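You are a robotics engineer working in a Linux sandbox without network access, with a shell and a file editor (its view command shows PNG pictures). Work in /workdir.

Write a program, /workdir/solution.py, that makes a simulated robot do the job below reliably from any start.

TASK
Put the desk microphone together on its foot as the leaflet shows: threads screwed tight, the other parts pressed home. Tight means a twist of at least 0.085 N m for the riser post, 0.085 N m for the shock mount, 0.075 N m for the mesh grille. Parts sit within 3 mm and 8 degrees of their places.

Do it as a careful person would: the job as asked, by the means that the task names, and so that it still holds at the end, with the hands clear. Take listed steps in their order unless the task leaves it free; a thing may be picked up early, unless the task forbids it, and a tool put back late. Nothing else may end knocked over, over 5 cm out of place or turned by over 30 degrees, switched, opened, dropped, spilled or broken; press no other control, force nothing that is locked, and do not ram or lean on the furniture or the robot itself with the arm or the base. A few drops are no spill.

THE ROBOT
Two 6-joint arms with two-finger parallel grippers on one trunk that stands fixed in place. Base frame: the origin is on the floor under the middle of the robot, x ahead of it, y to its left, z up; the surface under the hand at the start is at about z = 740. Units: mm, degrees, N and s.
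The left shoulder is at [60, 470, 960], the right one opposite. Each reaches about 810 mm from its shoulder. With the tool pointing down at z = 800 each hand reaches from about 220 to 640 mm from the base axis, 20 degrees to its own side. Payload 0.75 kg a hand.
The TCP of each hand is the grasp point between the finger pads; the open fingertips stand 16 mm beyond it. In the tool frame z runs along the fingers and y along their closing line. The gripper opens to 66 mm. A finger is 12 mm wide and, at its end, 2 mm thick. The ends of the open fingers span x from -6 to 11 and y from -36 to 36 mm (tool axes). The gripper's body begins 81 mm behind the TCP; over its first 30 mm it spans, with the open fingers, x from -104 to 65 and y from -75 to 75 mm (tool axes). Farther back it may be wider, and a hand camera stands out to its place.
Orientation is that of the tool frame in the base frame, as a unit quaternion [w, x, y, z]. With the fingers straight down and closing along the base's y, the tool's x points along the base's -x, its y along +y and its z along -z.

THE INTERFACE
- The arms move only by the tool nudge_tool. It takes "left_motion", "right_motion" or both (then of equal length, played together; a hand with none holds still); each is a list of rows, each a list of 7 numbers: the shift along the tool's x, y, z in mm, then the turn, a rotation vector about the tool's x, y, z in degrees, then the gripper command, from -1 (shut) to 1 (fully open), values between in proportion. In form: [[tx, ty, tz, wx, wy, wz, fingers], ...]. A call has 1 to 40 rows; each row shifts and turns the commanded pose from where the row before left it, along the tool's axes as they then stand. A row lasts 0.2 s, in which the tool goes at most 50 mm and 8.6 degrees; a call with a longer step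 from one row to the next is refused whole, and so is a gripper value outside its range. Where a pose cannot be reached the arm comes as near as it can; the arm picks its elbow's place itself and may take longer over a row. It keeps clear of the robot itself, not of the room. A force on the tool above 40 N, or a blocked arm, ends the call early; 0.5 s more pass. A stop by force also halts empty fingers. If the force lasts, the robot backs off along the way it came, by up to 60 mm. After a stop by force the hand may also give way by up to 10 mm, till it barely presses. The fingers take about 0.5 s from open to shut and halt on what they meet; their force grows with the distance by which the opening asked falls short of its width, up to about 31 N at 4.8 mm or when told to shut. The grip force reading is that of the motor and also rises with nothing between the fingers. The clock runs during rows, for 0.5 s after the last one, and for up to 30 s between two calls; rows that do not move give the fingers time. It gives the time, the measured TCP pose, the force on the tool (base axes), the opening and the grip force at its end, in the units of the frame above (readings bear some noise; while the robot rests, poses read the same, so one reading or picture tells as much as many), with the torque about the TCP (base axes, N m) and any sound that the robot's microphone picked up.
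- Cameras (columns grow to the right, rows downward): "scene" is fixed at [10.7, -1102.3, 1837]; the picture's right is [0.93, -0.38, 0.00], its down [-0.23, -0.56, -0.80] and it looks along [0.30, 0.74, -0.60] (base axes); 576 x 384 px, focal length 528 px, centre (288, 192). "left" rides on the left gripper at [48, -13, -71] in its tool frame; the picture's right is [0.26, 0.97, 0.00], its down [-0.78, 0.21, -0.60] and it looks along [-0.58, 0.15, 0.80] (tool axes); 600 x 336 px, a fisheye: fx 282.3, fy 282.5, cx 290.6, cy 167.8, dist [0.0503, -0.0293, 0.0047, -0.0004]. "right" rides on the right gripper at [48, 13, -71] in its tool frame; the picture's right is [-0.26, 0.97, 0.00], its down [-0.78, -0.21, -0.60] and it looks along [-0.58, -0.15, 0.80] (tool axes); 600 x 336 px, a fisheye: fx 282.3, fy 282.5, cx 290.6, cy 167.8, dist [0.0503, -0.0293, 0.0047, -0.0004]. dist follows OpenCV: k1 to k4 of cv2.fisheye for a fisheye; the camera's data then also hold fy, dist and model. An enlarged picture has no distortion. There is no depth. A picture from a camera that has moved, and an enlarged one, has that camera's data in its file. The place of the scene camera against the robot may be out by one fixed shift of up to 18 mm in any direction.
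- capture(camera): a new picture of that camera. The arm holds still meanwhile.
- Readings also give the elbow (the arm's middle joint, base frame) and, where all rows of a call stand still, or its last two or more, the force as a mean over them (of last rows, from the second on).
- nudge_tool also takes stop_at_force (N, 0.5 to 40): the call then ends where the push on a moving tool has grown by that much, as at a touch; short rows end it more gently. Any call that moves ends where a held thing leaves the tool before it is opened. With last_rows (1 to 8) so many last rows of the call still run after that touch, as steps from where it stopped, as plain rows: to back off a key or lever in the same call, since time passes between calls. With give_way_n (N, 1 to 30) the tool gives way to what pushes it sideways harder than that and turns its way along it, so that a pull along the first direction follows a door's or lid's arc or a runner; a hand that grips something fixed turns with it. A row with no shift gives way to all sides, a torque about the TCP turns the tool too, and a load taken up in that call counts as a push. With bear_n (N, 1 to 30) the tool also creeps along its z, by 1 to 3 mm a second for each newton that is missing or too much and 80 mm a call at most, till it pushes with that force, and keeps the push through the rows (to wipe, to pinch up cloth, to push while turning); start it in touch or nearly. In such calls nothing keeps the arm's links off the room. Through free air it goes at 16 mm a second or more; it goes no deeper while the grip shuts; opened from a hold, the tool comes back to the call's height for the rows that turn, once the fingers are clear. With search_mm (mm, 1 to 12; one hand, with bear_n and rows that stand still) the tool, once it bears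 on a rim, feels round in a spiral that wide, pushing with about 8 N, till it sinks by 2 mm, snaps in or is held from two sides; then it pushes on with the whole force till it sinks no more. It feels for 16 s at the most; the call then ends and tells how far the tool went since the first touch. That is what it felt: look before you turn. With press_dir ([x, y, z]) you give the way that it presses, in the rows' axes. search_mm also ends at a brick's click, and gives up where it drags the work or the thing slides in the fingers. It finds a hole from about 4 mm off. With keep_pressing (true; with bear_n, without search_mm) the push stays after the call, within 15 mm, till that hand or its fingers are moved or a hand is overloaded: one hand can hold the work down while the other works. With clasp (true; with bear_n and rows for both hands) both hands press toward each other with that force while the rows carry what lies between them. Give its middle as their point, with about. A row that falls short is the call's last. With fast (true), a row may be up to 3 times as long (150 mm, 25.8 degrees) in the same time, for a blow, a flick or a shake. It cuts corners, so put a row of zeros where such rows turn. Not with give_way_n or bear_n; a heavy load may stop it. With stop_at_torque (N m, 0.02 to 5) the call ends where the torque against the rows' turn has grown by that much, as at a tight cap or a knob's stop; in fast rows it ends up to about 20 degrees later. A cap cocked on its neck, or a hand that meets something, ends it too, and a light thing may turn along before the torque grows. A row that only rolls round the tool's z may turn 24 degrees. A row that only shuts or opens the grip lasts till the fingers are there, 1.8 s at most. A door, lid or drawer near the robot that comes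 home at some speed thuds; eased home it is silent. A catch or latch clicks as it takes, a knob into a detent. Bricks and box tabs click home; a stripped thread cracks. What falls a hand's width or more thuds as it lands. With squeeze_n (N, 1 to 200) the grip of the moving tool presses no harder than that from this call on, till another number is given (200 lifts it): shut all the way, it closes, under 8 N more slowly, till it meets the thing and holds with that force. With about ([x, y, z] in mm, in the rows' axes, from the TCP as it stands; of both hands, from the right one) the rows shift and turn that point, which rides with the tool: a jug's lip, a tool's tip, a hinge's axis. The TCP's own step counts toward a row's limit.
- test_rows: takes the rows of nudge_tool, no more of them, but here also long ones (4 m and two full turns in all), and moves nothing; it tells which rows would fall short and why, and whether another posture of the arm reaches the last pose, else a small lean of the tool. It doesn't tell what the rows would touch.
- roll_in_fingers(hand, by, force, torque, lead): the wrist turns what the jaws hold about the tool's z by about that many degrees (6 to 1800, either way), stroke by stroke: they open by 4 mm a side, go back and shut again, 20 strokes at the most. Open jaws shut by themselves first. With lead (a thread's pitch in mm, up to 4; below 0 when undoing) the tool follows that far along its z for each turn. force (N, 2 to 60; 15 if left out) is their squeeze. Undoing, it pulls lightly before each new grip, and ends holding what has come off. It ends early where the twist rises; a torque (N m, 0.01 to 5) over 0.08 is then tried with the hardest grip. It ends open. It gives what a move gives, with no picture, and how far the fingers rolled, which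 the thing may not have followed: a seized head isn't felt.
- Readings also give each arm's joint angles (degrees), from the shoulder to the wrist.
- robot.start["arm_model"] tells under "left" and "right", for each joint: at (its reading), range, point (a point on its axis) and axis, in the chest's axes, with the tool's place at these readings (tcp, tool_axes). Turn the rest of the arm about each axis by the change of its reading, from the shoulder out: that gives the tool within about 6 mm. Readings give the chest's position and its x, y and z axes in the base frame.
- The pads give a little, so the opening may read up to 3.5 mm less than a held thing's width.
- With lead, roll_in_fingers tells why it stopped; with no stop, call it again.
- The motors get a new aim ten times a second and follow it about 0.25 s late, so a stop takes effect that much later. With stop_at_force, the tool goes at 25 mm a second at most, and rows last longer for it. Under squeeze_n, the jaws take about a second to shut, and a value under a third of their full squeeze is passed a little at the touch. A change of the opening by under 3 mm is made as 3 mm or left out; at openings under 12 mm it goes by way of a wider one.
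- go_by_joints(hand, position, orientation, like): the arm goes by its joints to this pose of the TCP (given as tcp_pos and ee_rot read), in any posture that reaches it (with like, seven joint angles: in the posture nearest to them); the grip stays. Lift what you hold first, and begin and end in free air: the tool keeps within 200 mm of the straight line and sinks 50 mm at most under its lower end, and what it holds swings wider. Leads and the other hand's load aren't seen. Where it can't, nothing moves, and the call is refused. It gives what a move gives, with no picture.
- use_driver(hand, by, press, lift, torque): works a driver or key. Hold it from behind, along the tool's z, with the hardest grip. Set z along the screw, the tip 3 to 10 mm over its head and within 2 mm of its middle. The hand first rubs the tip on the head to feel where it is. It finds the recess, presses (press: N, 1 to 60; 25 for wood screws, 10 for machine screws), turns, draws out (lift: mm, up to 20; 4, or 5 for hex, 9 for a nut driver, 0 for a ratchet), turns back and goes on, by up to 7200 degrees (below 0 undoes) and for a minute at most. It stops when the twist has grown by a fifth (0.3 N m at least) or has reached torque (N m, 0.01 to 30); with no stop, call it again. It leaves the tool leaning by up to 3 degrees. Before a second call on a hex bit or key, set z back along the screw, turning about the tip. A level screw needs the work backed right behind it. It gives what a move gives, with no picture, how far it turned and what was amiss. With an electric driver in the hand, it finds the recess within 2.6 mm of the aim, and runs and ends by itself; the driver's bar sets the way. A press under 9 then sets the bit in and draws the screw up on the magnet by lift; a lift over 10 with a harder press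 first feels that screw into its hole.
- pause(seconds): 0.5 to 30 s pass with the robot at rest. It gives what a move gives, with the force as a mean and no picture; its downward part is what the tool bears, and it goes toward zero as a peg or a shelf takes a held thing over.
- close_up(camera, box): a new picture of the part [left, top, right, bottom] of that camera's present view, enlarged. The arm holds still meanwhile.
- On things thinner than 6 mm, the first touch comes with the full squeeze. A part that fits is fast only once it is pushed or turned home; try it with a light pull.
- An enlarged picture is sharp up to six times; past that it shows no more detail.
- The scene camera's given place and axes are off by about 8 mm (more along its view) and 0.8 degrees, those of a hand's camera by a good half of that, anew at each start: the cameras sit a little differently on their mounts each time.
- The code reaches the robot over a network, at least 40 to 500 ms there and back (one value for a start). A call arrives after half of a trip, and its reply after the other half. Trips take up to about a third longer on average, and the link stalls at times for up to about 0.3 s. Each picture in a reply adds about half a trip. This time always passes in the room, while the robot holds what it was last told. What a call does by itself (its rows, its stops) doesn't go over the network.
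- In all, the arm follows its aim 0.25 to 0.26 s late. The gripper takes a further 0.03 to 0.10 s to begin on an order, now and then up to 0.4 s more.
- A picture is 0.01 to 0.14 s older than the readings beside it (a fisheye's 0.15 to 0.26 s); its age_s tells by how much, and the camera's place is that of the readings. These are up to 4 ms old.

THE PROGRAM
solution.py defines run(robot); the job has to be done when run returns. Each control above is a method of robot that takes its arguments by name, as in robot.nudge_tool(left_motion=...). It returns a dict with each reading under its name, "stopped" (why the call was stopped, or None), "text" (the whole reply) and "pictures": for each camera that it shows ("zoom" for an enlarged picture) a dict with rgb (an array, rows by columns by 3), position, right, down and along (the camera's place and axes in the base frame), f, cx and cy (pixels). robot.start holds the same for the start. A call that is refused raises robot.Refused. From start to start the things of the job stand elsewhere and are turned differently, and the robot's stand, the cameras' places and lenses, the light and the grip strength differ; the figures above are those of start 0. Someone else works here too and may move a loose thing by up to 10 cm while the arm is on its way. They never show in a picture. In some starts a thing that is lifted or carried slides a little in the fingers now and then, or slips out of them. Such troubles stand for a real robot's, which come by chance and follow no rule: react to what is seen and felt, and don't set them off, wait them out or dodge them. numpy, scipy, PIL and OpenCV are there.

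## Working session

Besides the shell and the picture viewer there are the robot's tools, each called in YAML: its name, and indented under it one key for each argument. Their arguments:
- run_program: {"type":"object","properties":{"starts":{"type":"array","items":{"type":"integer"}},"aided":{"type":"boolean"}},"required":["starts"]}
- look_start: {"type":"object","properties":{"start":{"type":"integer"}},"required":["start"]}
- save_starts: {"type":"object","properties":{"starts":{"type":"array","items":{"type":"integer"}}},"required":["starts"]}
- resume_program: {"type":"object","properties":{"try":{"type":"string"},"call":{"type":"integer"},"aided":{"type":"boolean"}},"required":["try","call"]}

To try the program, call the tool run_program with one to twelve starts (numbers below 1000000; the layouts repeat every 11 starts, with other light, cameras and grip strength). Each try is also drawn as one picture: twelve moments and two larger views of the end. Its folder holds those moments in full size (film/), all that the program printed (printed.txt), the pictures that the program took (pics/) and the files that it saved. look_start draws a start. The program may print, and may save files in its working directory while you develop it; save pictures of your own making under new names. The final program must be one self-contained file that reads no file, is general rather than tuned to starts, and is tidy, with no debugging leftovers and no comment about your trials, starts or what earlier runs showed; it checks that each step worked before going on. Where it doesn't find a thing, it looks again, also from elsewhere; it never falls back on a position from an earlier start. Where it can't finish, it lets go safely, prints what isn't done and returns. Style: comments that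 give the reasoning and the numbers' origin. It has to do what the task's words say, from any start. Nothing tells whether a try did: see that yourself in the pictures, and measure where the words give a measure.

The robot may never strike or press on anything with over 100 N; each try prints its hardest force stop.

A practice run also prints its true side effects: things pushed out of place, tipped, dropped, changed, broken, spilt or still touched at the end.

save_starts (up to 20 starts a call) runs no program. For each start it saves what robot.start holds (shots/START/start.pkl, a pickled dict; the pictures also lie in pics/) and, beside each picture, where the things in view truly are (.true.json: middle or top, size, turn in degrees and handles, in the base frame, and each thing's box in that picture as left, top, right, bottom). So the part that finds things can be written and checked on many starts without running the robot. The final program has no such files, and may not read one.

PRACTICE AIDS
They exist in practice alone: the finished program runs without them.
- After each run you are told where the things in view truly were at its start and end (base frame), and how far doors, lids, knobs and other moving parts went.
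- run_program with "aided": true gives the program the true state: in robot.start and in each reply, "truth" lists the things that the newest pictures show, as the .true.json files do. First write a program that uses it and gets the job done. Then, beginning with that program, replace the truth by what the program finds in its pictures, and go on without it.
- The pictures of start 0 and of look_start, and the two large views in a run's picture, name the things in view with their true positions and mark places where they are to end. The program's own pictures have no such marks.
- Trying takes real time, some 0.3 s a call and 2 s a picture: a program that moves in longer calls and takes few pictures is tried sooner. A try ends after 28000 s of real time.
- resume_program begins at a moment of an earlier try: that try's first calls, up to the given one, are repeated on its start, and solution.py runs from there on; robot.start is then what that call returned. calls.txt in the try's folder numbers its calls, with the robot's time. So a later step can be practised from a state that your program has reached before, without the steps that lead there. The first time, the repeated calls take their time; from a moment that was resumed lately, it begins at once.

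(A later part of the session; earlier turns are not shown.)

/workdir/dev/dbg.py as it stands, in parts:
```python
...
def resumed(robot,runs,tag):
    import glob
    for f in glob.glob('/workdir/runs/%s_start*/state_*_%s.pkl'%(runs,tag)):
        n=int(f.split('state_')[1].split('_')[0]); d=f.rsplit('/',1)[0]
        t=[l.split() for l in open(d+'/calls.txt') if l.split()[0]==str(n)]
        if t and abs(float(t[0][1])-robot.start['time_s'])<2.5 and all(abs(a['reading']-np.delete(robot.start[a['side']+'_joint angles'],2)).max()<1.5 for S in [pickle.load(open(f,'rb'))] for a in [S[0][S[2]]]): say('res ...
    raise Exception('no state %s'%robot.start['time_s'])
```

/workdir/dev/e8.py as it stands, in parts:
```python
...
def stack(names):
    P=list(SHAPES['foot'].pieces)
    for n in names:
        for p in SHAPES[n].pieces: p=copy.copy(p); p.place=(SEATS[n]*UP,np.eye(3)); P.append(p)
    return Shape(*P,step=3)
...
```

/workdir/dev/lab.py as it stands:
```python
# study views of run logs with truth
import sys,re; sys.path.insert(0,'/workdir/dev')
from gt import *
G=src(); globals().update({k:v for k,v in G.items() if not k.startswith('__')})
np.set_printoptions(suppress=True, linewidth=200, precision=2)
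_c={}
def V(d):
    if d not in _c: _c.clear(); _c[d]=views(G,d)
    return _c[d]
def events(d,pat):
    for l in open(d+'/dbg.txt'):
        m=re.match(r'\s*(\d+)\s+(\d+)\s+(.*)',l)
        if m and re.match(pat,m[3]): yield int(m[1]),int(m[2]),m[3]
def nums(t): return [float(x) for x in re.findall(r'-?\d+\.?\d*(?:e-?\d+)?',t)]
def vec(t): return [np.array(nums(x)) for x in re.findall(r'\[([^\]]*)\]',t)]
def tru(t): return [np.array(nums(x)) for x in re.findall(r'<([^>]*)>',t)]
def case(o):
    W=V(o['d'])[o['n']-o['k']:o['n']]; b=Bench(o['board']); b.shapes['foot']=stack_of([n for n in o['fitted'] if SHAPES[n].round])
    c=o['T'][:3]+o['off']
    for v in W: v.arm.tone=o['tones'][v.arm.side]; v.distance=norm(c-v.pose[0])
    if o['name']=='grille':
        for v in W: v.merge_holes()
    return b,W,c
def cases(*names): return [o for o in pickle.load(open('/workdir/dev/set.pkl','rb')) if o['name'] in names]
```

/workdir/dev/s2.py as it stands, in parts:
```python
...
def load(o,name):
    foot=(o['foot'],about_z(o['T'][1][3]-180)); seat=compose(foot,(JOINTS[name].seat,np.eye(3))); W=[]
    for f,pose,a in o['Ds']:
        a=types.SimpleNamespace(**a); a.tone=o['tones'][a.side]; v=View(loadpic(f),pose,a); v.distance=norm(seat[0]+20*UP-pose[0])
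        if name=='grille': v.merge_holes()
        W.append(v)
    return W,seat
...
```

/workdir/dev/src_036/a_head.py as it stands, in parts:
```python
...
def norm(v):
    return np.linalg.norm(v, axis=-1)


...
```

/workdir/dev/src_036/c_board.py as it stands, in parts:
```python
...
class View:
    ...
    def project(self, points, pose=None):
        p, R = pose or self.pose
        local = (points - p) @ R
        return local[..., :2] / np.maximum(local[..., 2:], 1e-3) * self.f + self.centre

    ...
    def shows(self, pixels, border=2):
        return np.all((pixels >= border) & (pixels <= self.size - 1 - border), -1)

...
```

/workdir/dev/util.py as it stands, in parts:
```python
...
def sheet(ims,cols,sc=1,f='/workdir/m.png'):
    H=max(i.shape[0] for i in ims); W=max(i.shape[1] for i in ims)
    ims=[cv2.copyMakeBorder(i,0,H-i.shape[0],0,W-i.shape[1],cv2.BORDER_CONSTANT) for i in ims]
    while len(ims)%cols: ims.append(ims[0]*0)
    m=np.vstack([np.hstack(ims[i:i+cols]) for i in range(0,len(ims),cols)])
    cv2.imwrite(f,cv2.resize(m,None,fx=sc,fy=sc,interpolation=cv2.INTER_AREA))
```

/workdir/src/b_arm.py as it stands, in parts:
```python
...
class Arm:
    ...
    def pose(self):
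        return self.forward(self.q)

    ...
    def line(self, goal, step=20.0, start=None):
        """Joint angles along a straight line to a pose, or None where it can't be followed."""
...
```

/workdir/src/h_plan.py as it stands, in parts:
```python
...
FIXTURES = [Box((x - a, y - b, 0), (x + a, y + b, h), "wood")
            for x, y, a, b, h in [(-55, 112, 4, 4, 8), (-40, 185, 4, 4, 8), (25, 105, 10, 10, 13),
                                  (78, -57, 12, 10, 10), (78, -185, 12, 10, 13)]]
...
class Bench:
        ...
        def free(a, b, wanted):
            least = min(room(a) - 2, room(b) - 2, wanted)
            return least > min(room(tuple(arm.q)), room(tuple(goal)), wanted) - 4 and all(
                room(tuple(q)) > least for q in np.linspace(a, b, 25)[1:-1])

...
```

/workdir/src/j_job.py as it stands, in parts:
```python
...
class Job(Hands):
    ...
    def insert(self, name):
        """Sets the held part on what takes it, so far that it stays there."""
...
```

run_program:
  starts: [80,81,82,83,84,85,86,87,88,89,90,91]
  aided: false

```text
start 80: the program ran to its end; ended at 1560 s after 540 calls; force stops 0; side effects: none; picture: runs/044_start80/film.png
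truly, at the start (base frame, mm): stand foot middle [426.0, 118.0, 764.0], turned -172.0 degrees; riser post middle [512.0, 345.0, 758.0], turned -1.0 degrees; shock mount middle [397.0, 320.0, 767.0], turned 151.0 degrees; microphone body middle [619.0, 302.0, 767.0], turned 151.0 degrees; microphone capsule middle [503.0, 244.0, 763.0], turned 85.0 degrees; mesh grille middle [334.0, 19.0, 760.0], turned -156.0 degrees; foam windscreen middle [505.0, -43.0, 778.0], turned 19.0 degrees; pop filter middle [591.0, 7.0, 765.0], turned -1.0 degrees; beige project board middle [515.0, 126.0, 750.0], turned -91.0 degrees
truly, at the end (base frame, mm): stand foot middle [306.0, 16.0, 756.0], turned 17.0 degrees; riser post middle [306.0, 16.0, 784.0], turned -165.0 degrees; shock mount middle [306.0, 16.0, 817.0], turned 74.0 degrees; microphone body middle [557.0, 243.0, 767.0], turned -163.0 degrees; microphone capsule middle [503.0, 244.0, 763.0], turned 85.0 degrees; mesh grille middle [394.0, -274.0, 760.0], turned -12.0 degrees; foam windscreen middle [505.0, -43.0, 778.0], turned 19.0 degrees; pop filter middle [591.0, 7.0, 765.0], turned -1.0 degrees
Setback: the left arm was stopped: stopped in row 9 (left hand): the held thing left the tool; the commanded pose is now the measured one.
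Setback: the fingers don't get round the body.
Setback: the fingers don't get round the body.
Setback: the fingers don't get round the body.
Setback: the fingers don't get round the body.
Setback: the fingers don't get round the body.
Setback: the fingers don't get round the body.
Setback: the fingers don't get round the body.
Setback: the fingers don't get round the body.
Not done: body, capsule, grille, foam, filter.

start 81: the program ran to its end; ended at 1498 s after 687 calls; force stops 0; side effects: none; picture: runs/044_start81/film.png
truly, at the start (base frame, mm): stand foot middle [477.0, -87.0, 764.0], turned 75.0 degrees; riser post middle [534.0, 84.0, 758.0], turned -94.0 degrees; shock mount middle [450.0, 187.0, 767.0], turned 104.0 degrees; microphone body middle [676.0, 110.0, 767.0], turned -146.0 degrees; microphone capsule middle [546.0, 248.0, 753.0], turned -30.0 degrees; mesh grille middle [374.0, -345.0, 760.0], turned -47.0 degrees; foam windscreen middle [539.0, -245.0, 778.0], turned -79.0 degrees; pop filter middle [643.0, -148.0, 765.0], turned 0.0 degrees; beige project board middle [565.0, -30.0, 750.0], turned -90.0 degrees
truly, at the end (base frame, mm): stand foot middle [305.0, 5.0, 756.0], turned 26.0 degrees; riser post middle [305.0, 5.0, 784.0], turned -38.0 degrees; shock mount middle [305.0, 5.0, 817.0], turned -101.0 degrees; microphone body middle [305.0, 5.0, 849.0], turned -102.0 degrees; microphone capsule middle [305.0, 5.0, 890.0], turned 162.0 degrees; foam windscreen middle [305.0, 5.0, 919.0], turned -41.0 degrees; pop filter middle [327.0, -40.0, 853.0], turned -153.0 degrees; teal t-shirt middle [580.0, 720.0, 742.0], its own corners (two of the hem, then the upper outer ends) [[212.0, 969.0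, 742.0], [213.0, 471.0, 742.0], [762.0, 358.0, 741.0], [761.0, 1082.0, 741.0]], the middle of its top edge [893.0, 720.0, 742.0], 100% lying open
The microphone is put together.

start 82: the program ran to its end; ended at 1810 s after 735 calls; force stops 0; side effects: none; picture: runs/044_start82/film.png
truly, at the start (base frame, mm): stand foot middle [429.0, 42.0, 763.0], turned 140.0 degrees; riser post middle [592.0, 307.0, 758.0], turned -104.0 degrees; shock mount middle [471.0, 256.0, 767.0], turned -42.0 degrees; microphone body middle [664.0, 230.0, 767.0], turned 110.0 degrees; microphone capsule middle [483.0, 177.0, 763.0], turned -126.0 degrees; mesh grille middle [549.0, -122.0, 768.0], turned 115.0 degrees; foam windscreen middle [421.0, -159.0, 775.0], turned 120.0 degrees; pop filter middle [643.0, -48.0, 765.0], turned 0.0 degrees; beige project board middle [565.0, 70.0, 750.0], turned -90.0 degrees
truly, at the end (base frame, mm): stand foot middle [303.0, 8.0, 756.0], turned 31.0 degrees; riser post middle [303.0, 8.0, 784.0], turned -137.0 degrees; shock mount middle [303.0, 8.0, 817.0], turned -117.0 degrees; microphone body middle [303.0, 8.0, 849.0], turned -16.0 degrees; microphone capsule middle [303.0, 8.0, 890.0], turned -150.0 degrees; mesh grille middle [303.0, 8.0, 903.0], turned 135.0 degrees; foam windscreen middle [303.0, 8.0, 919.0], turned -171.0 degrees; pop filter middle [329.0, -36.0, 853.0], turned -150.0 degrees
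Setback: the right arm was stopped: stopped in row 1 (right hand): the held thing left the tool; the commanded pose is now the measured one.
The microphone is put together.

start 83: the program ran to its end; ended at 1622 s after 708 calls; force stops 1, the hardest at 40 N; side effects: none; picture: runs/044_start83/film.png
truly, at the start (base frame, mm): stand foot middle [442.0, 11.0, 763.0], turned -5.0 degrees; riser post middle [520.0, -171.0, 758.0], turned 107.0 degrees; shock mount middle [483.0, 160.0, 767.0], turned 145.0 degrees; microphone body middle [644.0, 7.0, 767.0], turned -147.0 degrees; microphone capsule middle [577.0, -209.0, 763.0], turned -11.0 degrees; mesh grille middle [447.0, -274.0, 768.0], turned 120.0 degrees; foam windscreen middle [541.0, -337.0, 770.0], turned -153.0 degrees; pop filter middle [650.0, -176.0, 765.0], turned -1.0 degrees; beige project board middle [574.0, -57.0, 750.0], turned -91.0 degrees
truly, at the end (base frame, mm): stand foot middle [300.0, 6.0, 756.0], turned 29.0 degrees; riser post middle [300.0, 6.0, 784.0], turned -10.0 degrees; shock mount middle [300.0, 6.0, 817.0], turned 22.0 degrees; microphone body middle [300.0, 6.0, 849.0], turned -62.0 degrees; mesh grille middle [300.0, 6.0, 903.0], turned -35.0 degrees; foam windscreen middle [300.0, 6.0, 919.0], turned -95.0 degrees; pop filter middle [325.0, -38.0, 853.0], turned -149.0 degrees; teal t-shirt middle [580.0, 670.0, 742.0], its own corners (two of the hem, then the upper outer ends) [[213.0, 919.0, 742.0], [213.0, 421.0, 742.0], [763.0, 308.0, 741.0], [762.0, 1032.0, 741.0]], the middle of its top edge [893.0, 670.0, 742.0], 100% lying open
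Setback: the foot is not where it was.
Setback: the mount doesn't lie in the fingers as it should.
Setback: the left arm was stopped: stopped in row 7 (left hand): the force on the tool passed its limit at 40 N (the readings are from after the stop); the commanded pose is now the measured one.
The microphone is put together.

start 84: the program ran to its end; ended at 1722 s after 772 calls; force stops 0; side effects: none; picture: runs/044_start84/film.png
truly, at the start (base frame, mm): stand foot middle [455.0, 66.0, 764.0], turned 87.0 degrees; riser post middle [348.0, 164.0, 750.0], turned -24.0 degrees; shock mount middle [448.0, 290.0, 767.0], turned -63.0 degrees; microphone body middle [675.0, 132.0, 767.0], turned -91.0 degrees; microphone capsule middle [576.0, 279.0, 763.0], turned -39.0 degrees; mesh grille middle [446.0, -146.0, 768.0], turned 31.0 degrees; foam windscreen middle [551.0, -77.0, 778.0], turned -153.0 degrees; pop filter middle [643.0, -48.0, 765.0], turned 0.0 degrees; beige project board middle [565.0, 70.0, 750.0], turned -90.0 degrees
truly, at the end (base frame, mm): stand foot middle [300.0, 3.0, 756.0], turned 23.0 degrees; riser post middle [300.0, 3.0, 784.0], turned 28.0 degrees; shock mount middle [300.0, 3.0, 817.0], turned -50.0 degrees; microphone body middle [300.0, 3.0, 849.0], turned -127.0 degrees; microphone capsule middle [301.0, 3.0, 890.0], turned -53.0 degrees; mesh grille middle [300.0, 3.0, 903.0], turned -115.0 degrees; foam windscreen middle [300.0, 3.0, 919.0], turned -117.0 degrees; pop filter middle [320.0, -44.0, 853.0], turned -157.0 degrees
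Setback: the grille can't be brought to its place as it is held.
The microphone is put together.

start 85: the program ran to its end; ended at 1695 s after 797 calls; force stops 0; side effects: none; picture: runs/044_start85/film.png
truly, at the start (base frame, mm): stand foot middle [389.0, 137.0, 764.0], turned 81.0 degrees; riser post middle [305.0, 332.0, 750.0], turned -175.0 degrees; shock mount middle [526.0, 196.0, 767.0], turned -69.0 degrees; microphone body middle [535.0, 295.0, 767.0], turned -107.0 degrees; microphone capsule middle [394.0, 24.0, 763.0], turned 95.0 degrees; mesh grille middle [453.0, 0.0, 774.0], turned -90.0 degrees; foam windscreen middle [401.0, -147.0, 775.0], turned -141.0 degrees; pop filter middle [593.0, 2.0, 765.0], turned 0.0 degrees; beige project board middle [515.0, 120.0, 750.0], turned -90.0 degrees
truly, at the end (base frame, mm): stand foot middle [297.0, 15.0, 756.0], turned 33.0 degrees; riser post middle [297.0, 15.0, 784.0], turned -50.0 degrees; shock mount middle [297.0, 15.0, 817.0], turned -141.0 degrees; microphone body middle [297.0, 15.0, 849.0], turned 7.0 degrees; microphone capsule middle [297.0, 15.0, 890.0], turned 77.0 degrees; mesh grille middle [297.0, 15.0, 903.0], turned -97.0 degrees; foam windscreen middle [297.0, 15.0, 919.0], turned -163.0 degrees; pop filter middle [325.0, -28.0, 853.0], turned -145.0 degrees
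Setback: the left arm was stopped: out of reach.
The microphone is put together.

start 86: the program ran to its end; ended at 1554 s after 698 calls; force stops 0; side effects: none; picture: runs/044_start86/film.png
truly, at the start (base frame, mm): stand foot middle [493.0, -50.0, 764.0], turned 180.0 degrees; riser post middle [481.0, 56.0, 758.0], turned -172.0 degrees; shock mount middle [564.0, 189.0, 767.0], turned -93.0 degrees; microphone body middle [680.0, 183.0, 767.0], turned 101.0 degrees; microphone capsule middle [482.0, 233.0, 755.0], turned -156.0 degrees; mesh grille middle [490.0, -182.0, 768.0], turned 83.0 degrees; foam windscreen middle [491.0, -292.0, 776.0], turned 162.0 degrees; pop filter middle [643.0, -148.0, 765.0], turned 0.0 degrees; beige project board middle [565.0, -30.0, 750.0], turned -90.0 degrees
truly, at the end (base frame, mm): stand foot middle [301.0, -4.0, 756.0], turned 30.0 degrees; riser post middle [301.0, -4.0, 784.0], turned 85.0 degrees; shock mount middle [301.0, -4.0, 817.0], turned -127.0 degrees; microphone body middle [301.0, -4.0, 849.0], turned 37.0 degrees; microphone capsule middle [301.0, -4.0, 890.0], turned -141.0 degrees; mesh grille middle [301.0, -4.0, 903.0], turned -61.0 degrees; foam windscreen middle [301.0, -4.0, 919.0], turned 137.0 degrees; pop filter middle [327.0, -48.0, 853.0], turned -149.0 degrees
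The microphone is put together.

start 87: the program ran to its end; ended at 1557 s after 689 calls; force stops 0; side effects: none; picture: runs/044_start87/film.png
truly, at the start (base frame, mm): stand foot middle [529.0, -27.0, 764.0], turned -91.0 degrees; riser post middle [489.0, 131.0, 758.0], turned 111.0 degrees; shock mount middle [510.0, 216.0, 767.0], turned -111.0 degrees; microphone body middle [592.0, 183.0, 767.0], turned -78.0 degrees; microphone capsule middle [426.0, -139.0, 753.0], turned 90.0 degrees; mesh grille middle [522.0, -169.0, 768.0], turned -92.0 degrees; foam windscreen middle [487.0, -253.0, 778.0], turned -111.0 degrees; pop filter middle [646.0, -146.0, 765.0], turned -1.0 degrees; beige project board middle [569.0, -27.0, 750.0], turned -91.0 degrees
truly, at the end (base frame, mm): stand foot middle [308.0, 5.0, 756.0], turned 22.0 degrees; riser post middle [308.0, 5.0, 784.0], turned -125.0 degrees; shock mount middle [308.0, 5.0, 817.0], turned -95.0 degrees; microphone body middle [308.0, 5.0, 849.0], turned -128.0 degrees; microphone capsule middle [308.0, 5.0, 890.0], turned 102.0 degrees; mesh grille middle [308.0, 5.0, 903.0], turned -43.0 degrees; foam windscreen middle [308.0, 5.0, 919.0], turned -76.0 degrees; pop filter middle [328.0, -42.0, 853.0], turned -155.0 degrees; teal t-shirt middle [580.0, 720.0, 742.0], its own corners (two of the hem, then the upper outer ends) [[212.0, 969.0, 742.0], [213.0, 471.0, 742.0], [762.0, 358.0, 741.0], [761.0, 1082.0, 741.0]], the middle of its top edge [893.0, 720.0, 742.0], 100% lying open
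The microphone is put together.

start 88: the program ran to its end; ended at 1614 s after 709 calls; force stops 0; side effects: none; picture: runs/044_start88/film.png
truly, at the start (base frame, mm): stand foot middle [525.0, 70.0, 764.0], turned -90.0 degrees; riser post middle [427.0, -121.0, 755.0], turned -179.0 degrees; shock mount middle [455.0, 341.0, 761.0], turned 71.0 degrees; microphone body middle [642.0, 237.0, 767.0], turned -129.0 degrees; microphone capsule middle [456.0, 190.0, 763.0], turned -116.0 degrees; mesh grille middle [477.0, -60.0, 768.0], turned -115.0 degrees; foam windscreen middle [473.0, -178.0, 778.0], turned 180.0 degrees; pop filter middle [643.0, -48.0, 765.0], turned 0.0 degrees; beige project board middle [565.0, 70.0, 750.0], turned -90.0 degrees
truly, at the end (base frame, mm): stand foot middle [303.0, 2.0, 756.0], turned 26.0 degrees; riser post middle [303.0, 2.0, 784.0], turned -48.0 degrees; shock mount middle [303.0, 2.0, 817.0], turned 174.0 degrees; microphone body middle [303.0, 2.0, 849.0], turned -101.0 degrees; microphone capsule middle [303.0, 2.0, 891.0], turned -134.0 degrees; mesh grille middle [303.0, 2.0, 903.0], turned 17.0 degrees; foam windscreen middle [303.0, 2.0, 919.0], turned -160.0 degrees; pop filter middle [325.0, -44.0, 853.0], turned -155.0 degrees
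The microphone is put together.

start 89: the program ran to its end; ended at 2161 s after 877 calls; force stops 3, the hardest at 49 N; side effects: none; picture: runs/044_start89/film.png
truly, at the start (base frame, mm): stand foot middle [479.0, 67.0, 764.0], turned 167.0 degrees; riser post middle [643.0, 329.0, 755.0], turned 89.0 degrees; shock mount middle [445.0, 281.0, 767.0], turned 41.0 degrees; microphone body middle [635.0, 201.0, 767.0], turned -167.0 degrees; microphone capsule middle [564.0, -105.0, 763.0], turned -13.0 degrees; mesh grille middle [367.0, -90.0, 760.0], turned 87.0 degrees; foam windscreen middle [535.0, -195.0, 775.0], turned -104.0 degrees; pop filter middle [643.0, -48.0, 765.0], turned 0.0 degrees; beige project board middle [565.0, 70.0, 750.0], turned -90.0 degrees
truly, at the end (base frame, mm): stand foot middle [302.0, 6.0, 756.0], turned 20.0 degrees; riser post middle [302.0, 6.0, 784.0], turned -7.0 degrees; shock mount middle [302.0, 6.0, 817.0], turned -63.0 degrees; microphone body middle [302.0, 6.0, 849.0], turned -177.0 degrees; mesh grille middle [302.0, 6.0, 903.0], turned 150.0 degrees; pop filter middle [320.0, -42.0, 853.0], turned -160.0 degrees
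Setback: the left arm was stopped: stopped in row 20 (left hand): the force on the tool passed its limit at 40 N (the readings are from after the stop); the commanded pose is now the measured one.
Setback: the left arm was stopped: stopped in row 6 (left hand): the force on the tool passed its limit at 49 N (the readings are from after the stop); the commanded pose is now the measured one.
Setback: the left arm was stopped: stopped in row 2 (left hand): the force on the tool passed its limit at 41 N (the readings are from after the stop); the commanded pose is now the measured one.
The microphone is put together.

start 90: the program ran to its end; ended at 2016 s after 832 calls; force stops 1, the hardest at 40 N; side effects: none; picture: runs/044_start90/film.png
truly, at the start (base frame, mm): stand foot middle [459.0, 90.0, 764.0], turned -1.0 degrees; riser post middle [455.0, -24.0, 758.0], turned 121.0 degrees; shock mount middle [533.0, 266.0, 767.0], turned 129.0 degrees; microphone body middle [667.0, 90.0, 767.0], turned -180.0 degrees; microphone capsule middle [567.0, 67.0, 763.0], turned 174.0 degrees; mesh grille middle [507.0, -168.0, 768.0], turned -68.0 degrees; foam windscreen middle [423.0, -138.0, 775.0], turned -111.0 degrees; pop filter middle [643.0, -48.0, 765.0], turned 0.0 degrees; beige project board middle [565.0, 70.0, 750.0], turned -90.0 degrees
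truly, at the end (base frame, mm): stand foot middle [304.0, 11.0, 756.0], turned 32.0 degrees; riser post middle [304.0, 11.0, 784.0], turned -72.0 degrees; shock mount middle [304.0, 11.0, 817.0], turned 65.0 degrees; microphone body middle [304.0, 11.0, 849.0], turned -10.0 degrees; microphone capsule middle [304.0, 11.0, 890.0], turned 39.0 degrees; foam windscreen middle [304.0, 11.0, 919.0], turned -60.0 degrees; pop filter middle [331.0, -32.0, 853.0], turned -149.0 degrees
Setback: the fingers shut to 18.9 mm on the riser.
Setback: the right arm was stopped: stopped in row 20 (right hand): the held thing left the tool; the commanded pose is now the measured one.
Setback: the left arm was stopped: stopped in row 1 (left hand): the force on the tool passed its limit at 40 N (the readings are from after the stop); the commanded pose is now the measured one.
The microphone is put together.

start 91: the program ran to its end; ended at 1717 s after 714 calls; force stops 0; side effects: none; picture: runs/044_start91/film.png
truly, at the start (base frame, mm): stand foot middle [426.0, 118.0, 764.0], turned -172.0 degrees; riser post middle [512.0, 345.0, 758.0], turned -1.0 degrees; shock mount middle [397.0, 320.0, 767.0], turned 151.0 degrees; microphone body middle [619.0, 302.0, 767.0], turned 151.0 degrees; microphone capsule middle [503.0, 244.0, 763.0], turned 85.0 degrees; mesh grille middle [334.0, 19.0, 760.0], turned -156.0 degrees; foam windscreen middle [505.0, -43.0, 778.0], turned 19.0 degrees; pop filter middle [591.0, 7.0, 765.0], turned -1.0 degrees; beige project board middle [515.0, 126.0, 750.0], turned -91.0 degrees
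truly, at the end (base frame, mm): stand foot middle [295.0, 20.0, 756.0], turned 9.0 degrees; riser post middle [295.0, 20.0, 784.0], turned -179.0 degrees; shock mount middle [295.0, 20.0, 817.0], turned 86.0 degrees; microphone body middle [295.0, 20.0, 849.0], turned 22.0 degrees; microphone capsule middle [295.0, 20.0, 890.0], turned 59.0 degrees; mesh grille middle [295.0, 20.0, 903.0], turned 119.0 degrees; foam windscreen middle [295.0, 20.0, 919.0], turned 92.0 degrees; pop filter middle [302.0, -30.0, 853.0], turned -172.0 degrees
The microphone is put together.
```

View /workdir/runs/044_start80/film.png

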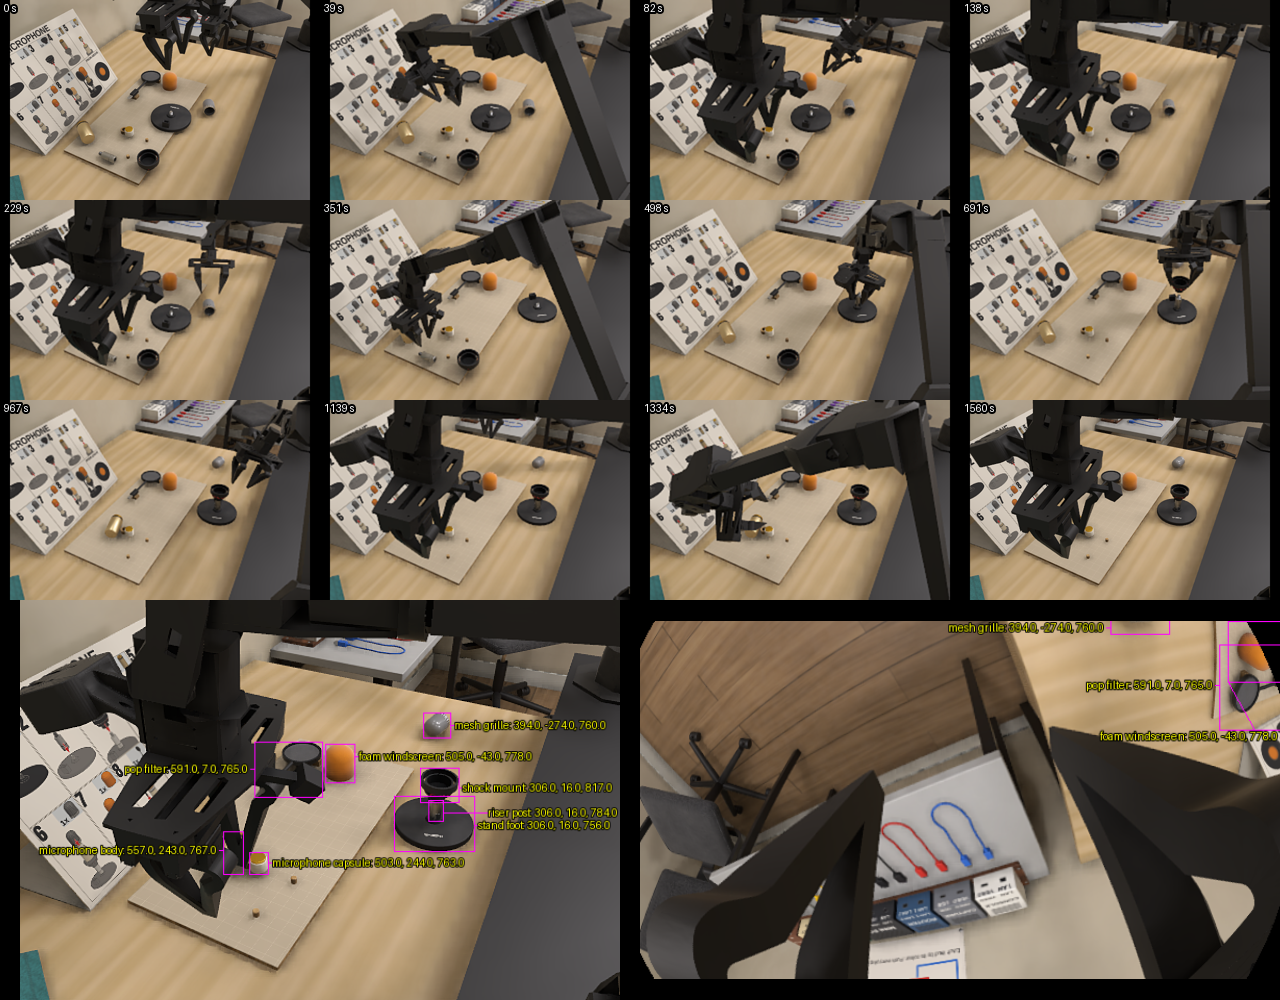

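```bash
cd /workdir; cp solution.py dev/final_044.py; ls runs/044_start80 runs/044_start80/film; ls runs/044_start80/pics | tail -5; tail -60 runs/044_start80/calls.txt | cut -c1-120 | tr '\n' ';'; cat /tmp/v.py
```

```text
runs/044_start80:
calls.txt
film
film.png
pics
printed.txt
solution.py

runs/044_start80/film:
00_0s.png
01_39s.png
02_82s.png
03_138s.png
04_229s.png
05_351s.png
06_498s.png
07_691s.png
08_967s.png
09_1139s.png
10_1334s.png
11_1560s.png
587_zoom.png
589_zoom.json
589_zoom.png
591_zoom.json
591_zoom.png
481 1352.7 s nudge_tool;482 1356.8 s nudge_tool;483 1357.3 s close_up;484 1361.5 s nudge_tool;485 1361.9 s close_up;486 1366.1 s nudge_tool;487 1366.6 s close_up;488 1371.0 s nudge_tool;489 1371.5 s close_up;490 1375.8 s nudge_tool;491 1376.3 s close_up;492 1380.9 s nudge_tool;493 1381.3 s close_up;494 1407.6 s nudge_tool;495 1413.3 s nudge_tool;496 1413.8 s close_up;497 1419.1 s nudge_tool;498 1419.5 s close_up;499 1429.2 s nudge_tool;500 1429.8 s close_up;501 1434.4 s nudge_tool;502 1434.8 s close_up;503 1446.4 s nudge_tool;504 1446.8 s close_up;505 1449.3 s nudge_tool;506 1450.8 s nudge_tool;507 1452.4 s nudge_tool;508 1455.0 s nudge_tool;509 1456.1 s go_by_joints;510 1459.0 s nudge_tool;511 1464.7 s nudge_tool;512 1465.2 s close_up;513 1472.7 s nudge_tool;514 1473.2 s close_up;515 1483.4 s nudge_tool;516 1483.9 s close_up;517 1489.8 s nudge_tool;518 1490.3 s close_up;519 1501.0 s nudge_tool;520 1501.5 s close_up;521 1504.0 s nudge_tool;522 1505.7 s nudge_tool;523 1508.3 s nudge_tool;524 1509.5 s go_by_joints;525 1512.3 s nudge_tool;526 1516.5 s nudge_tool;527 1516.9 s close_up;528 1521.5 s nudge_tool;529 1522.0 s close_up;530 1531.3 s nudge_tool;531 1531.7 s close_up;532 1536.0 s nudge_tool;533 1536.4 s close_up;534 1545.0 s nudge_tool;535 1545.5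 s close_up;536 1548.3 s nudge_tool;537 1550.5 s nudge_tool;538 1551.7 s go_by_joints;539 1554.5 s nudge_tool;540 1560.2 s nudge_tool;import sys,glob,cv2
sys.path.insert(0,'/workdir/dev')
from util import *
ims=[]
for a in sys.argv[2:]:
    d,ns=a.split(':'); fs=sorted(glob.glob(f'/workdir/runs/{d}/pics/*zoom.png'),key=lambda f:int(f.split('/')[-1].split('_')[0]))
    for n in ns.split(','):
        im=cv2.resize(cv2.imread(fs[int(n)-1]),(400,400),interpolation=cv2.INTER_AREA); cv2.putText(im,d[-2:]+':'+n,(5,20),0,0.7,(0,0,255),2); ims.append(im)
sheet(ims,int(sys.argv[1]))
```

```bash
cd /workdir; n=$(ls runs/044_start80/pics/*zoom.png | wc -l); echo $n; python3 /tmp/v.py 4 044_start80:$((n-19)),$((n-18)),$((n-17)),$((n-14)),$((n-12)),$((n-7)),$((n-6)),$((n-5)),$((n-3)),$((n-2)),$((n-1)),$n; sed -n '375,482p' runs/044_start80/calls.txt | awk '{printf "%s %s %s; ", $1,$2,substr($4,1,2)}'
```

```text
147
375 1021.2 cl; 376 1026.5 nu; 377 1027.0 cl; 378 1035.3 nu; 379 1035.8 cl; 380 1038.1 nu; 381 1039.7 nu; 382 1042.1 nu; 383 1043.4 go; 384 1046.2 nu; 385 1052.2 nu; 386 1052.7 cl; 387 1057.6 nu; 388 1058.1 cl; 389 1066.9 nu; 390 1067.4 cl; 391 1071.8 nu; 392 1072.2 cl; 393 1079.7 nu; 394 1080.2 cl; 395 1082.7 nu; 396 1084.9 nu; 397 1086.1 go; 398 1088.9 nu; 399 1092.8 nu; 400 1093.3 cl; 401 1097.5 nu; 402 1098.0 cl; 403 1103.3 nu; 404 1103.7 cl; 405 1107.0 nu; 406 1107.5 cl; 407 1111.3 nu; 408 1111.9 cl; 409 1116.5 nu; 410 1117.1 cl; 411 1121.3 nu; 412 1126.1 nu; 413 1126.6 cl; 414 1130.4 nu; 415 1130.8 cl; 416 1134.2 nu; 417 1134.6 cl; 418 1139.2 nu; 419 1139.6 cl; 420 1143.9 nu; 421 1144.4 cl; 422 1148.0 nu; 423 1148.5 cl; 424 1168.7 nu; 425 1174.6 nu; 426 1175.1 cl; 427 1180.8 nu; 428 1181.3 cl; 429 1191.8 nu; 430 1192.2 cl; 431 1201.0 nu; 432 1201.5 cl; 433 1213.2 nu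; 434 1213.7 cl; 435 1216.2 nu; 436 1217.9 nu; 437 1219.4 nu; 438 1221.8 nu; 439 1223.0 go; 440 1225.8 nu; 441 1231.8 nu; 442 1232.2 cl; 443 1237.8 nu; 444 1238.2 cl; 445 1245.0 nu; 446 1245.5 cl; 447 1251.4 nu; 448 1252.0 cl; 449 1263.2 nu; 450 1263.7 cl; 451 1266.2 nu; 452 1268.6 nu; 453 1270.0 go; 454 1272.8 nu; 455 1278.4 nu; 456 1278.9 cl; 457 1284.5 nu; 458 1285.0 cl; 459 1293.4 nu; 460 1293.9 cl; 461 1299.8 nu; 462 1300.2 cl; 463 1309.6 nu; 464 1310.1 cl; 465 1312.6 nu; 466 1314.9 nu; 467 1316.1 go; 468 1318.9 nu; 469 1325.2 nu; 470 1325.7 cl; 471 1329.9 nu; 472 1330.4 cl; 473 1333.8 nu; 474 1334.5 cl; 475 1338.8 nu; 476 1339.2 cl; 477 1344.2 nu; 478 1344.7 cl; 479 1347.8 nu; 480 1348.3 cl; 481 1352.7 nu; 482 1356.8 nu; 
```

View /workdir/m.png

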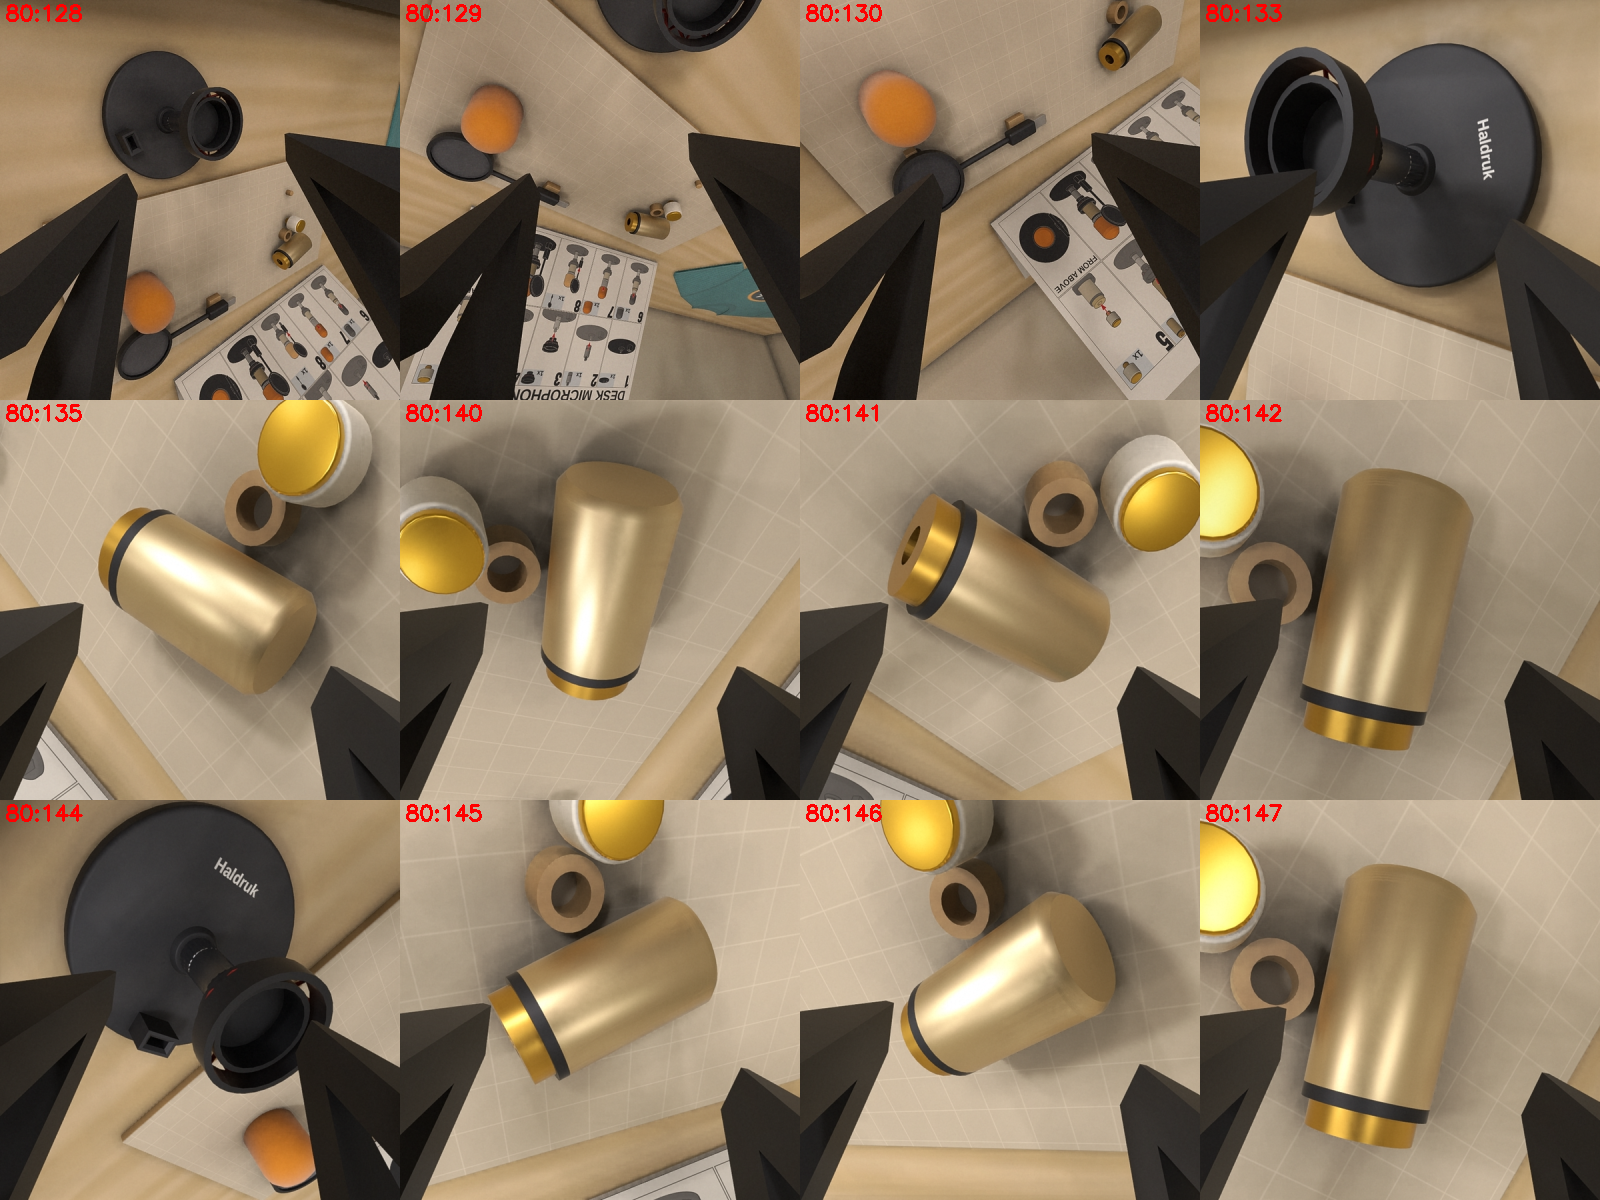

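```bash
cd /workdir; cat > /tmp/fx.py <<'EOF'
import sys; sys.path.insert(0,'/workdir/dev')
from lab import *
import glob
ims=[]
for d in sys.argv[1:]:
    S=pickle.load(open(glob.glob(d+'/state_*')[0],'rb')); board=S[5][0]
    W=V(d)
    for k,fx in enumerate(FIXTURES):
        c=board[0]+board[1]@fx.middle
        ok=[v for v in W[16:] if v.free(v.project(c)) and v.shows(v.project(c),60) and (c-v.pose[0])@v.pose[1][:,2]>50]
        ok.sort(key=lambda v:norm(v.pose[0]-c)/v.f)
        for v in ok[:1]:
            im=v.rgb[...,::-1].copy(); s=v.f/norm(v.pose[0]-c)
            cor=np.array([[i,j,l] for i in(-1,1) for j in(-1,1) for l in(-1,1)])
            P=v.project((fx.middle+cor*fx.half)@board[1].T+board[0])
            for a in range(8):
                for b in range(a):
                    if (cor[a]!=cor[b]).sum()==1: cv2.line(im,P[a].astype(int),P[b].astype(int),(0,0,255),1)
            u=v.project(c); h=int(32*s); im=cv2.copyMakeBorder(im,h,h,h,h,0)[int(u[1]):int(u[1])+2*h,int(u[0]):int(u[0])+2*h]
            im=cv2.resize(im,(300,300)); cv2.putText(im,d[-2:]+':%d'%k,(5,20),0,0.6,(0,0,255),2); ims.append(im)
sheet(ims,5)
EOF
python3 /tmp/fx.py runs/036_start{56,58,59,62}
```

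```text
(no output)
```

View /workdir/m.png

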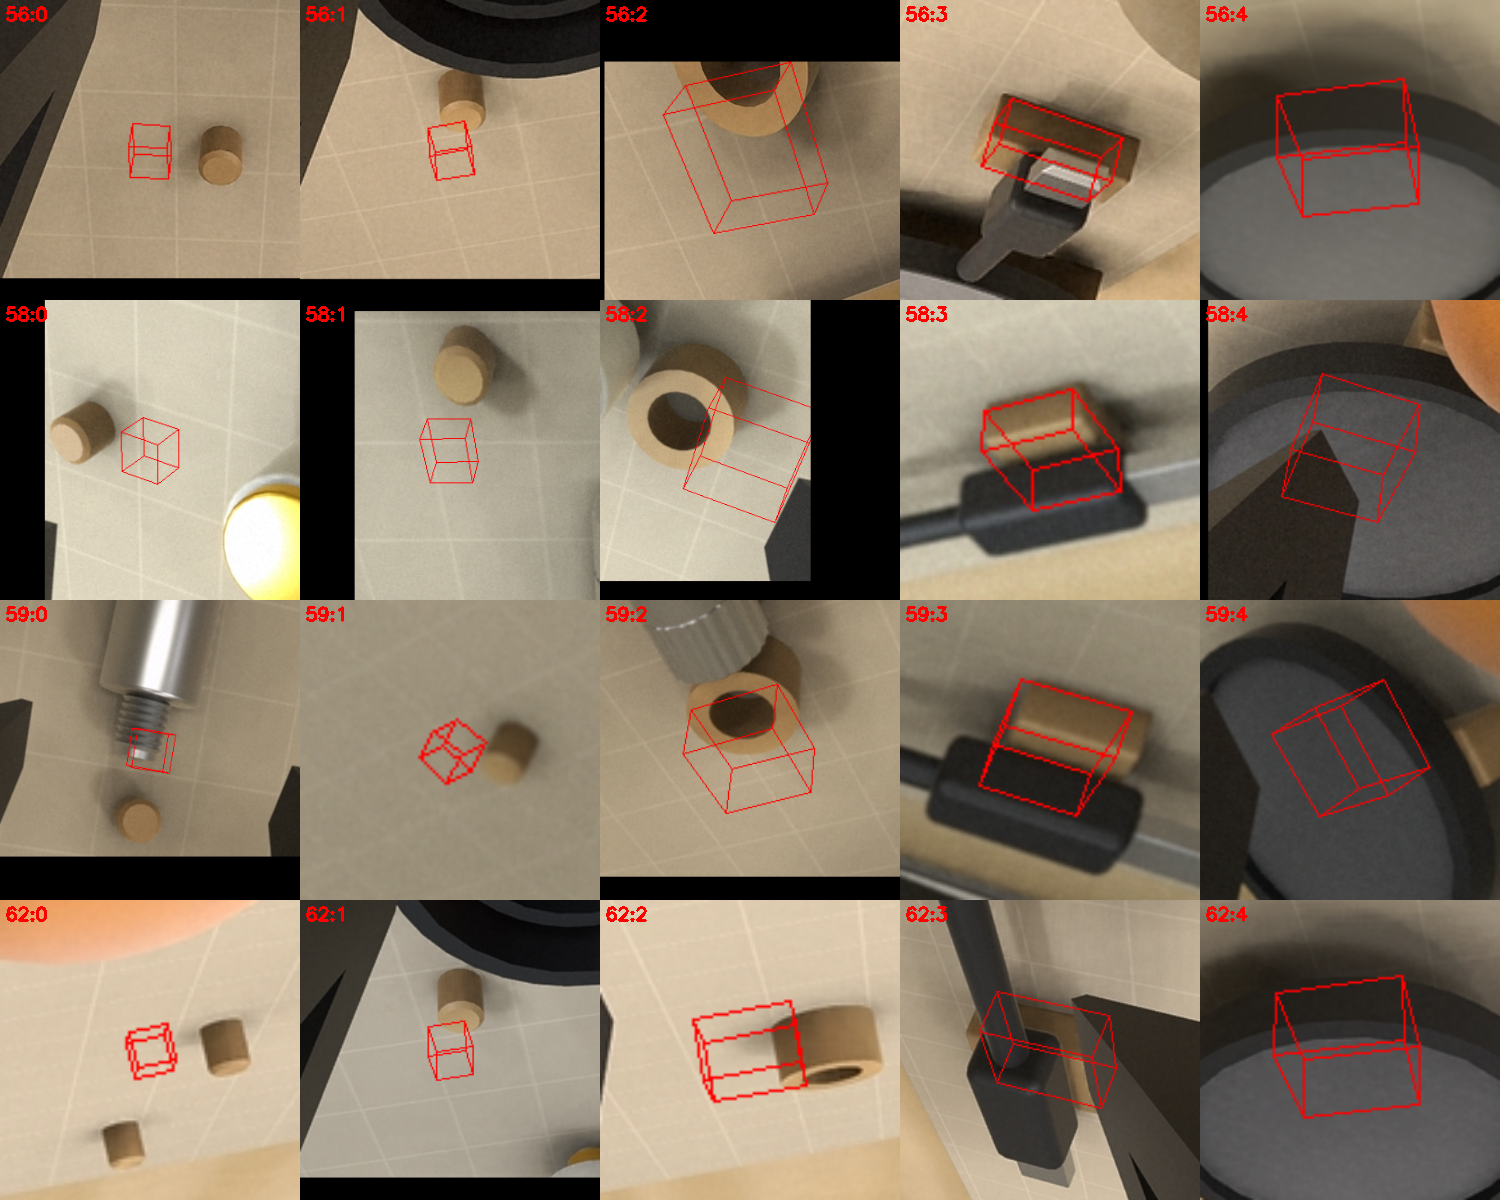

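```bash
cd /workdir; cat > /tmp/fx2.py <<'EOF'
import sys; sys.path.insert(0,'/workdir/dev')
from lab import *
import glob
ims=[]
for d in sys.argv[1:]:
    S=pickle.load(open(glob.glob(d+'/state_*')[0],'rb')); board=S[5][0]
    W=V(d)
    y,x=np.meshgrid(np.arange(260,-260,-0.4),np.arange(135,-135,-0.4))
    P=np.stack([x,y,0*x+9],-1)@board[1].T+board[0]
    best=np.zeros(x.shape); out=np.zeros(x.shape+(3,),np.uint8)
    for v in W[16:28]:
        px=v.project(P); r=v.pose[0]-P
        w=v.free(px)*(r[...,2]/norm(r))**6*v.f/norm(r)*((-r)@v.pose[1][:,2]>50)
        im=cv2.remap(v.rgb,px.astype(np.float32),None,cv2.INTER_LINEAR)
        m=w>best; out[m]=im[m]; best[m]=w[m]
    out=out[...,::-1].copy()
    for yy in range(-240,241,40): cv2.putText(out,str(yy),(int((260-yy)/0.4)-12,14),0,0.45,(0,0,255),1); cv2.line(out,(int((260-yy)/0.4),16),(int((260-yy)/0.4),26),(0,0,255))
    for xx in range(-120,121,40): cv2.putText(out,str(xx),(2,int((135-xx)/0.4)+4),0,0.45,(0,0,255),1)
    ims.append(out)
cv2.imwrite('/workdir/m.png',np.vstack(ims))
EOF
python3 /tmp/fx2.py runs/036_start{56,59}
```

```text
(no output)
```

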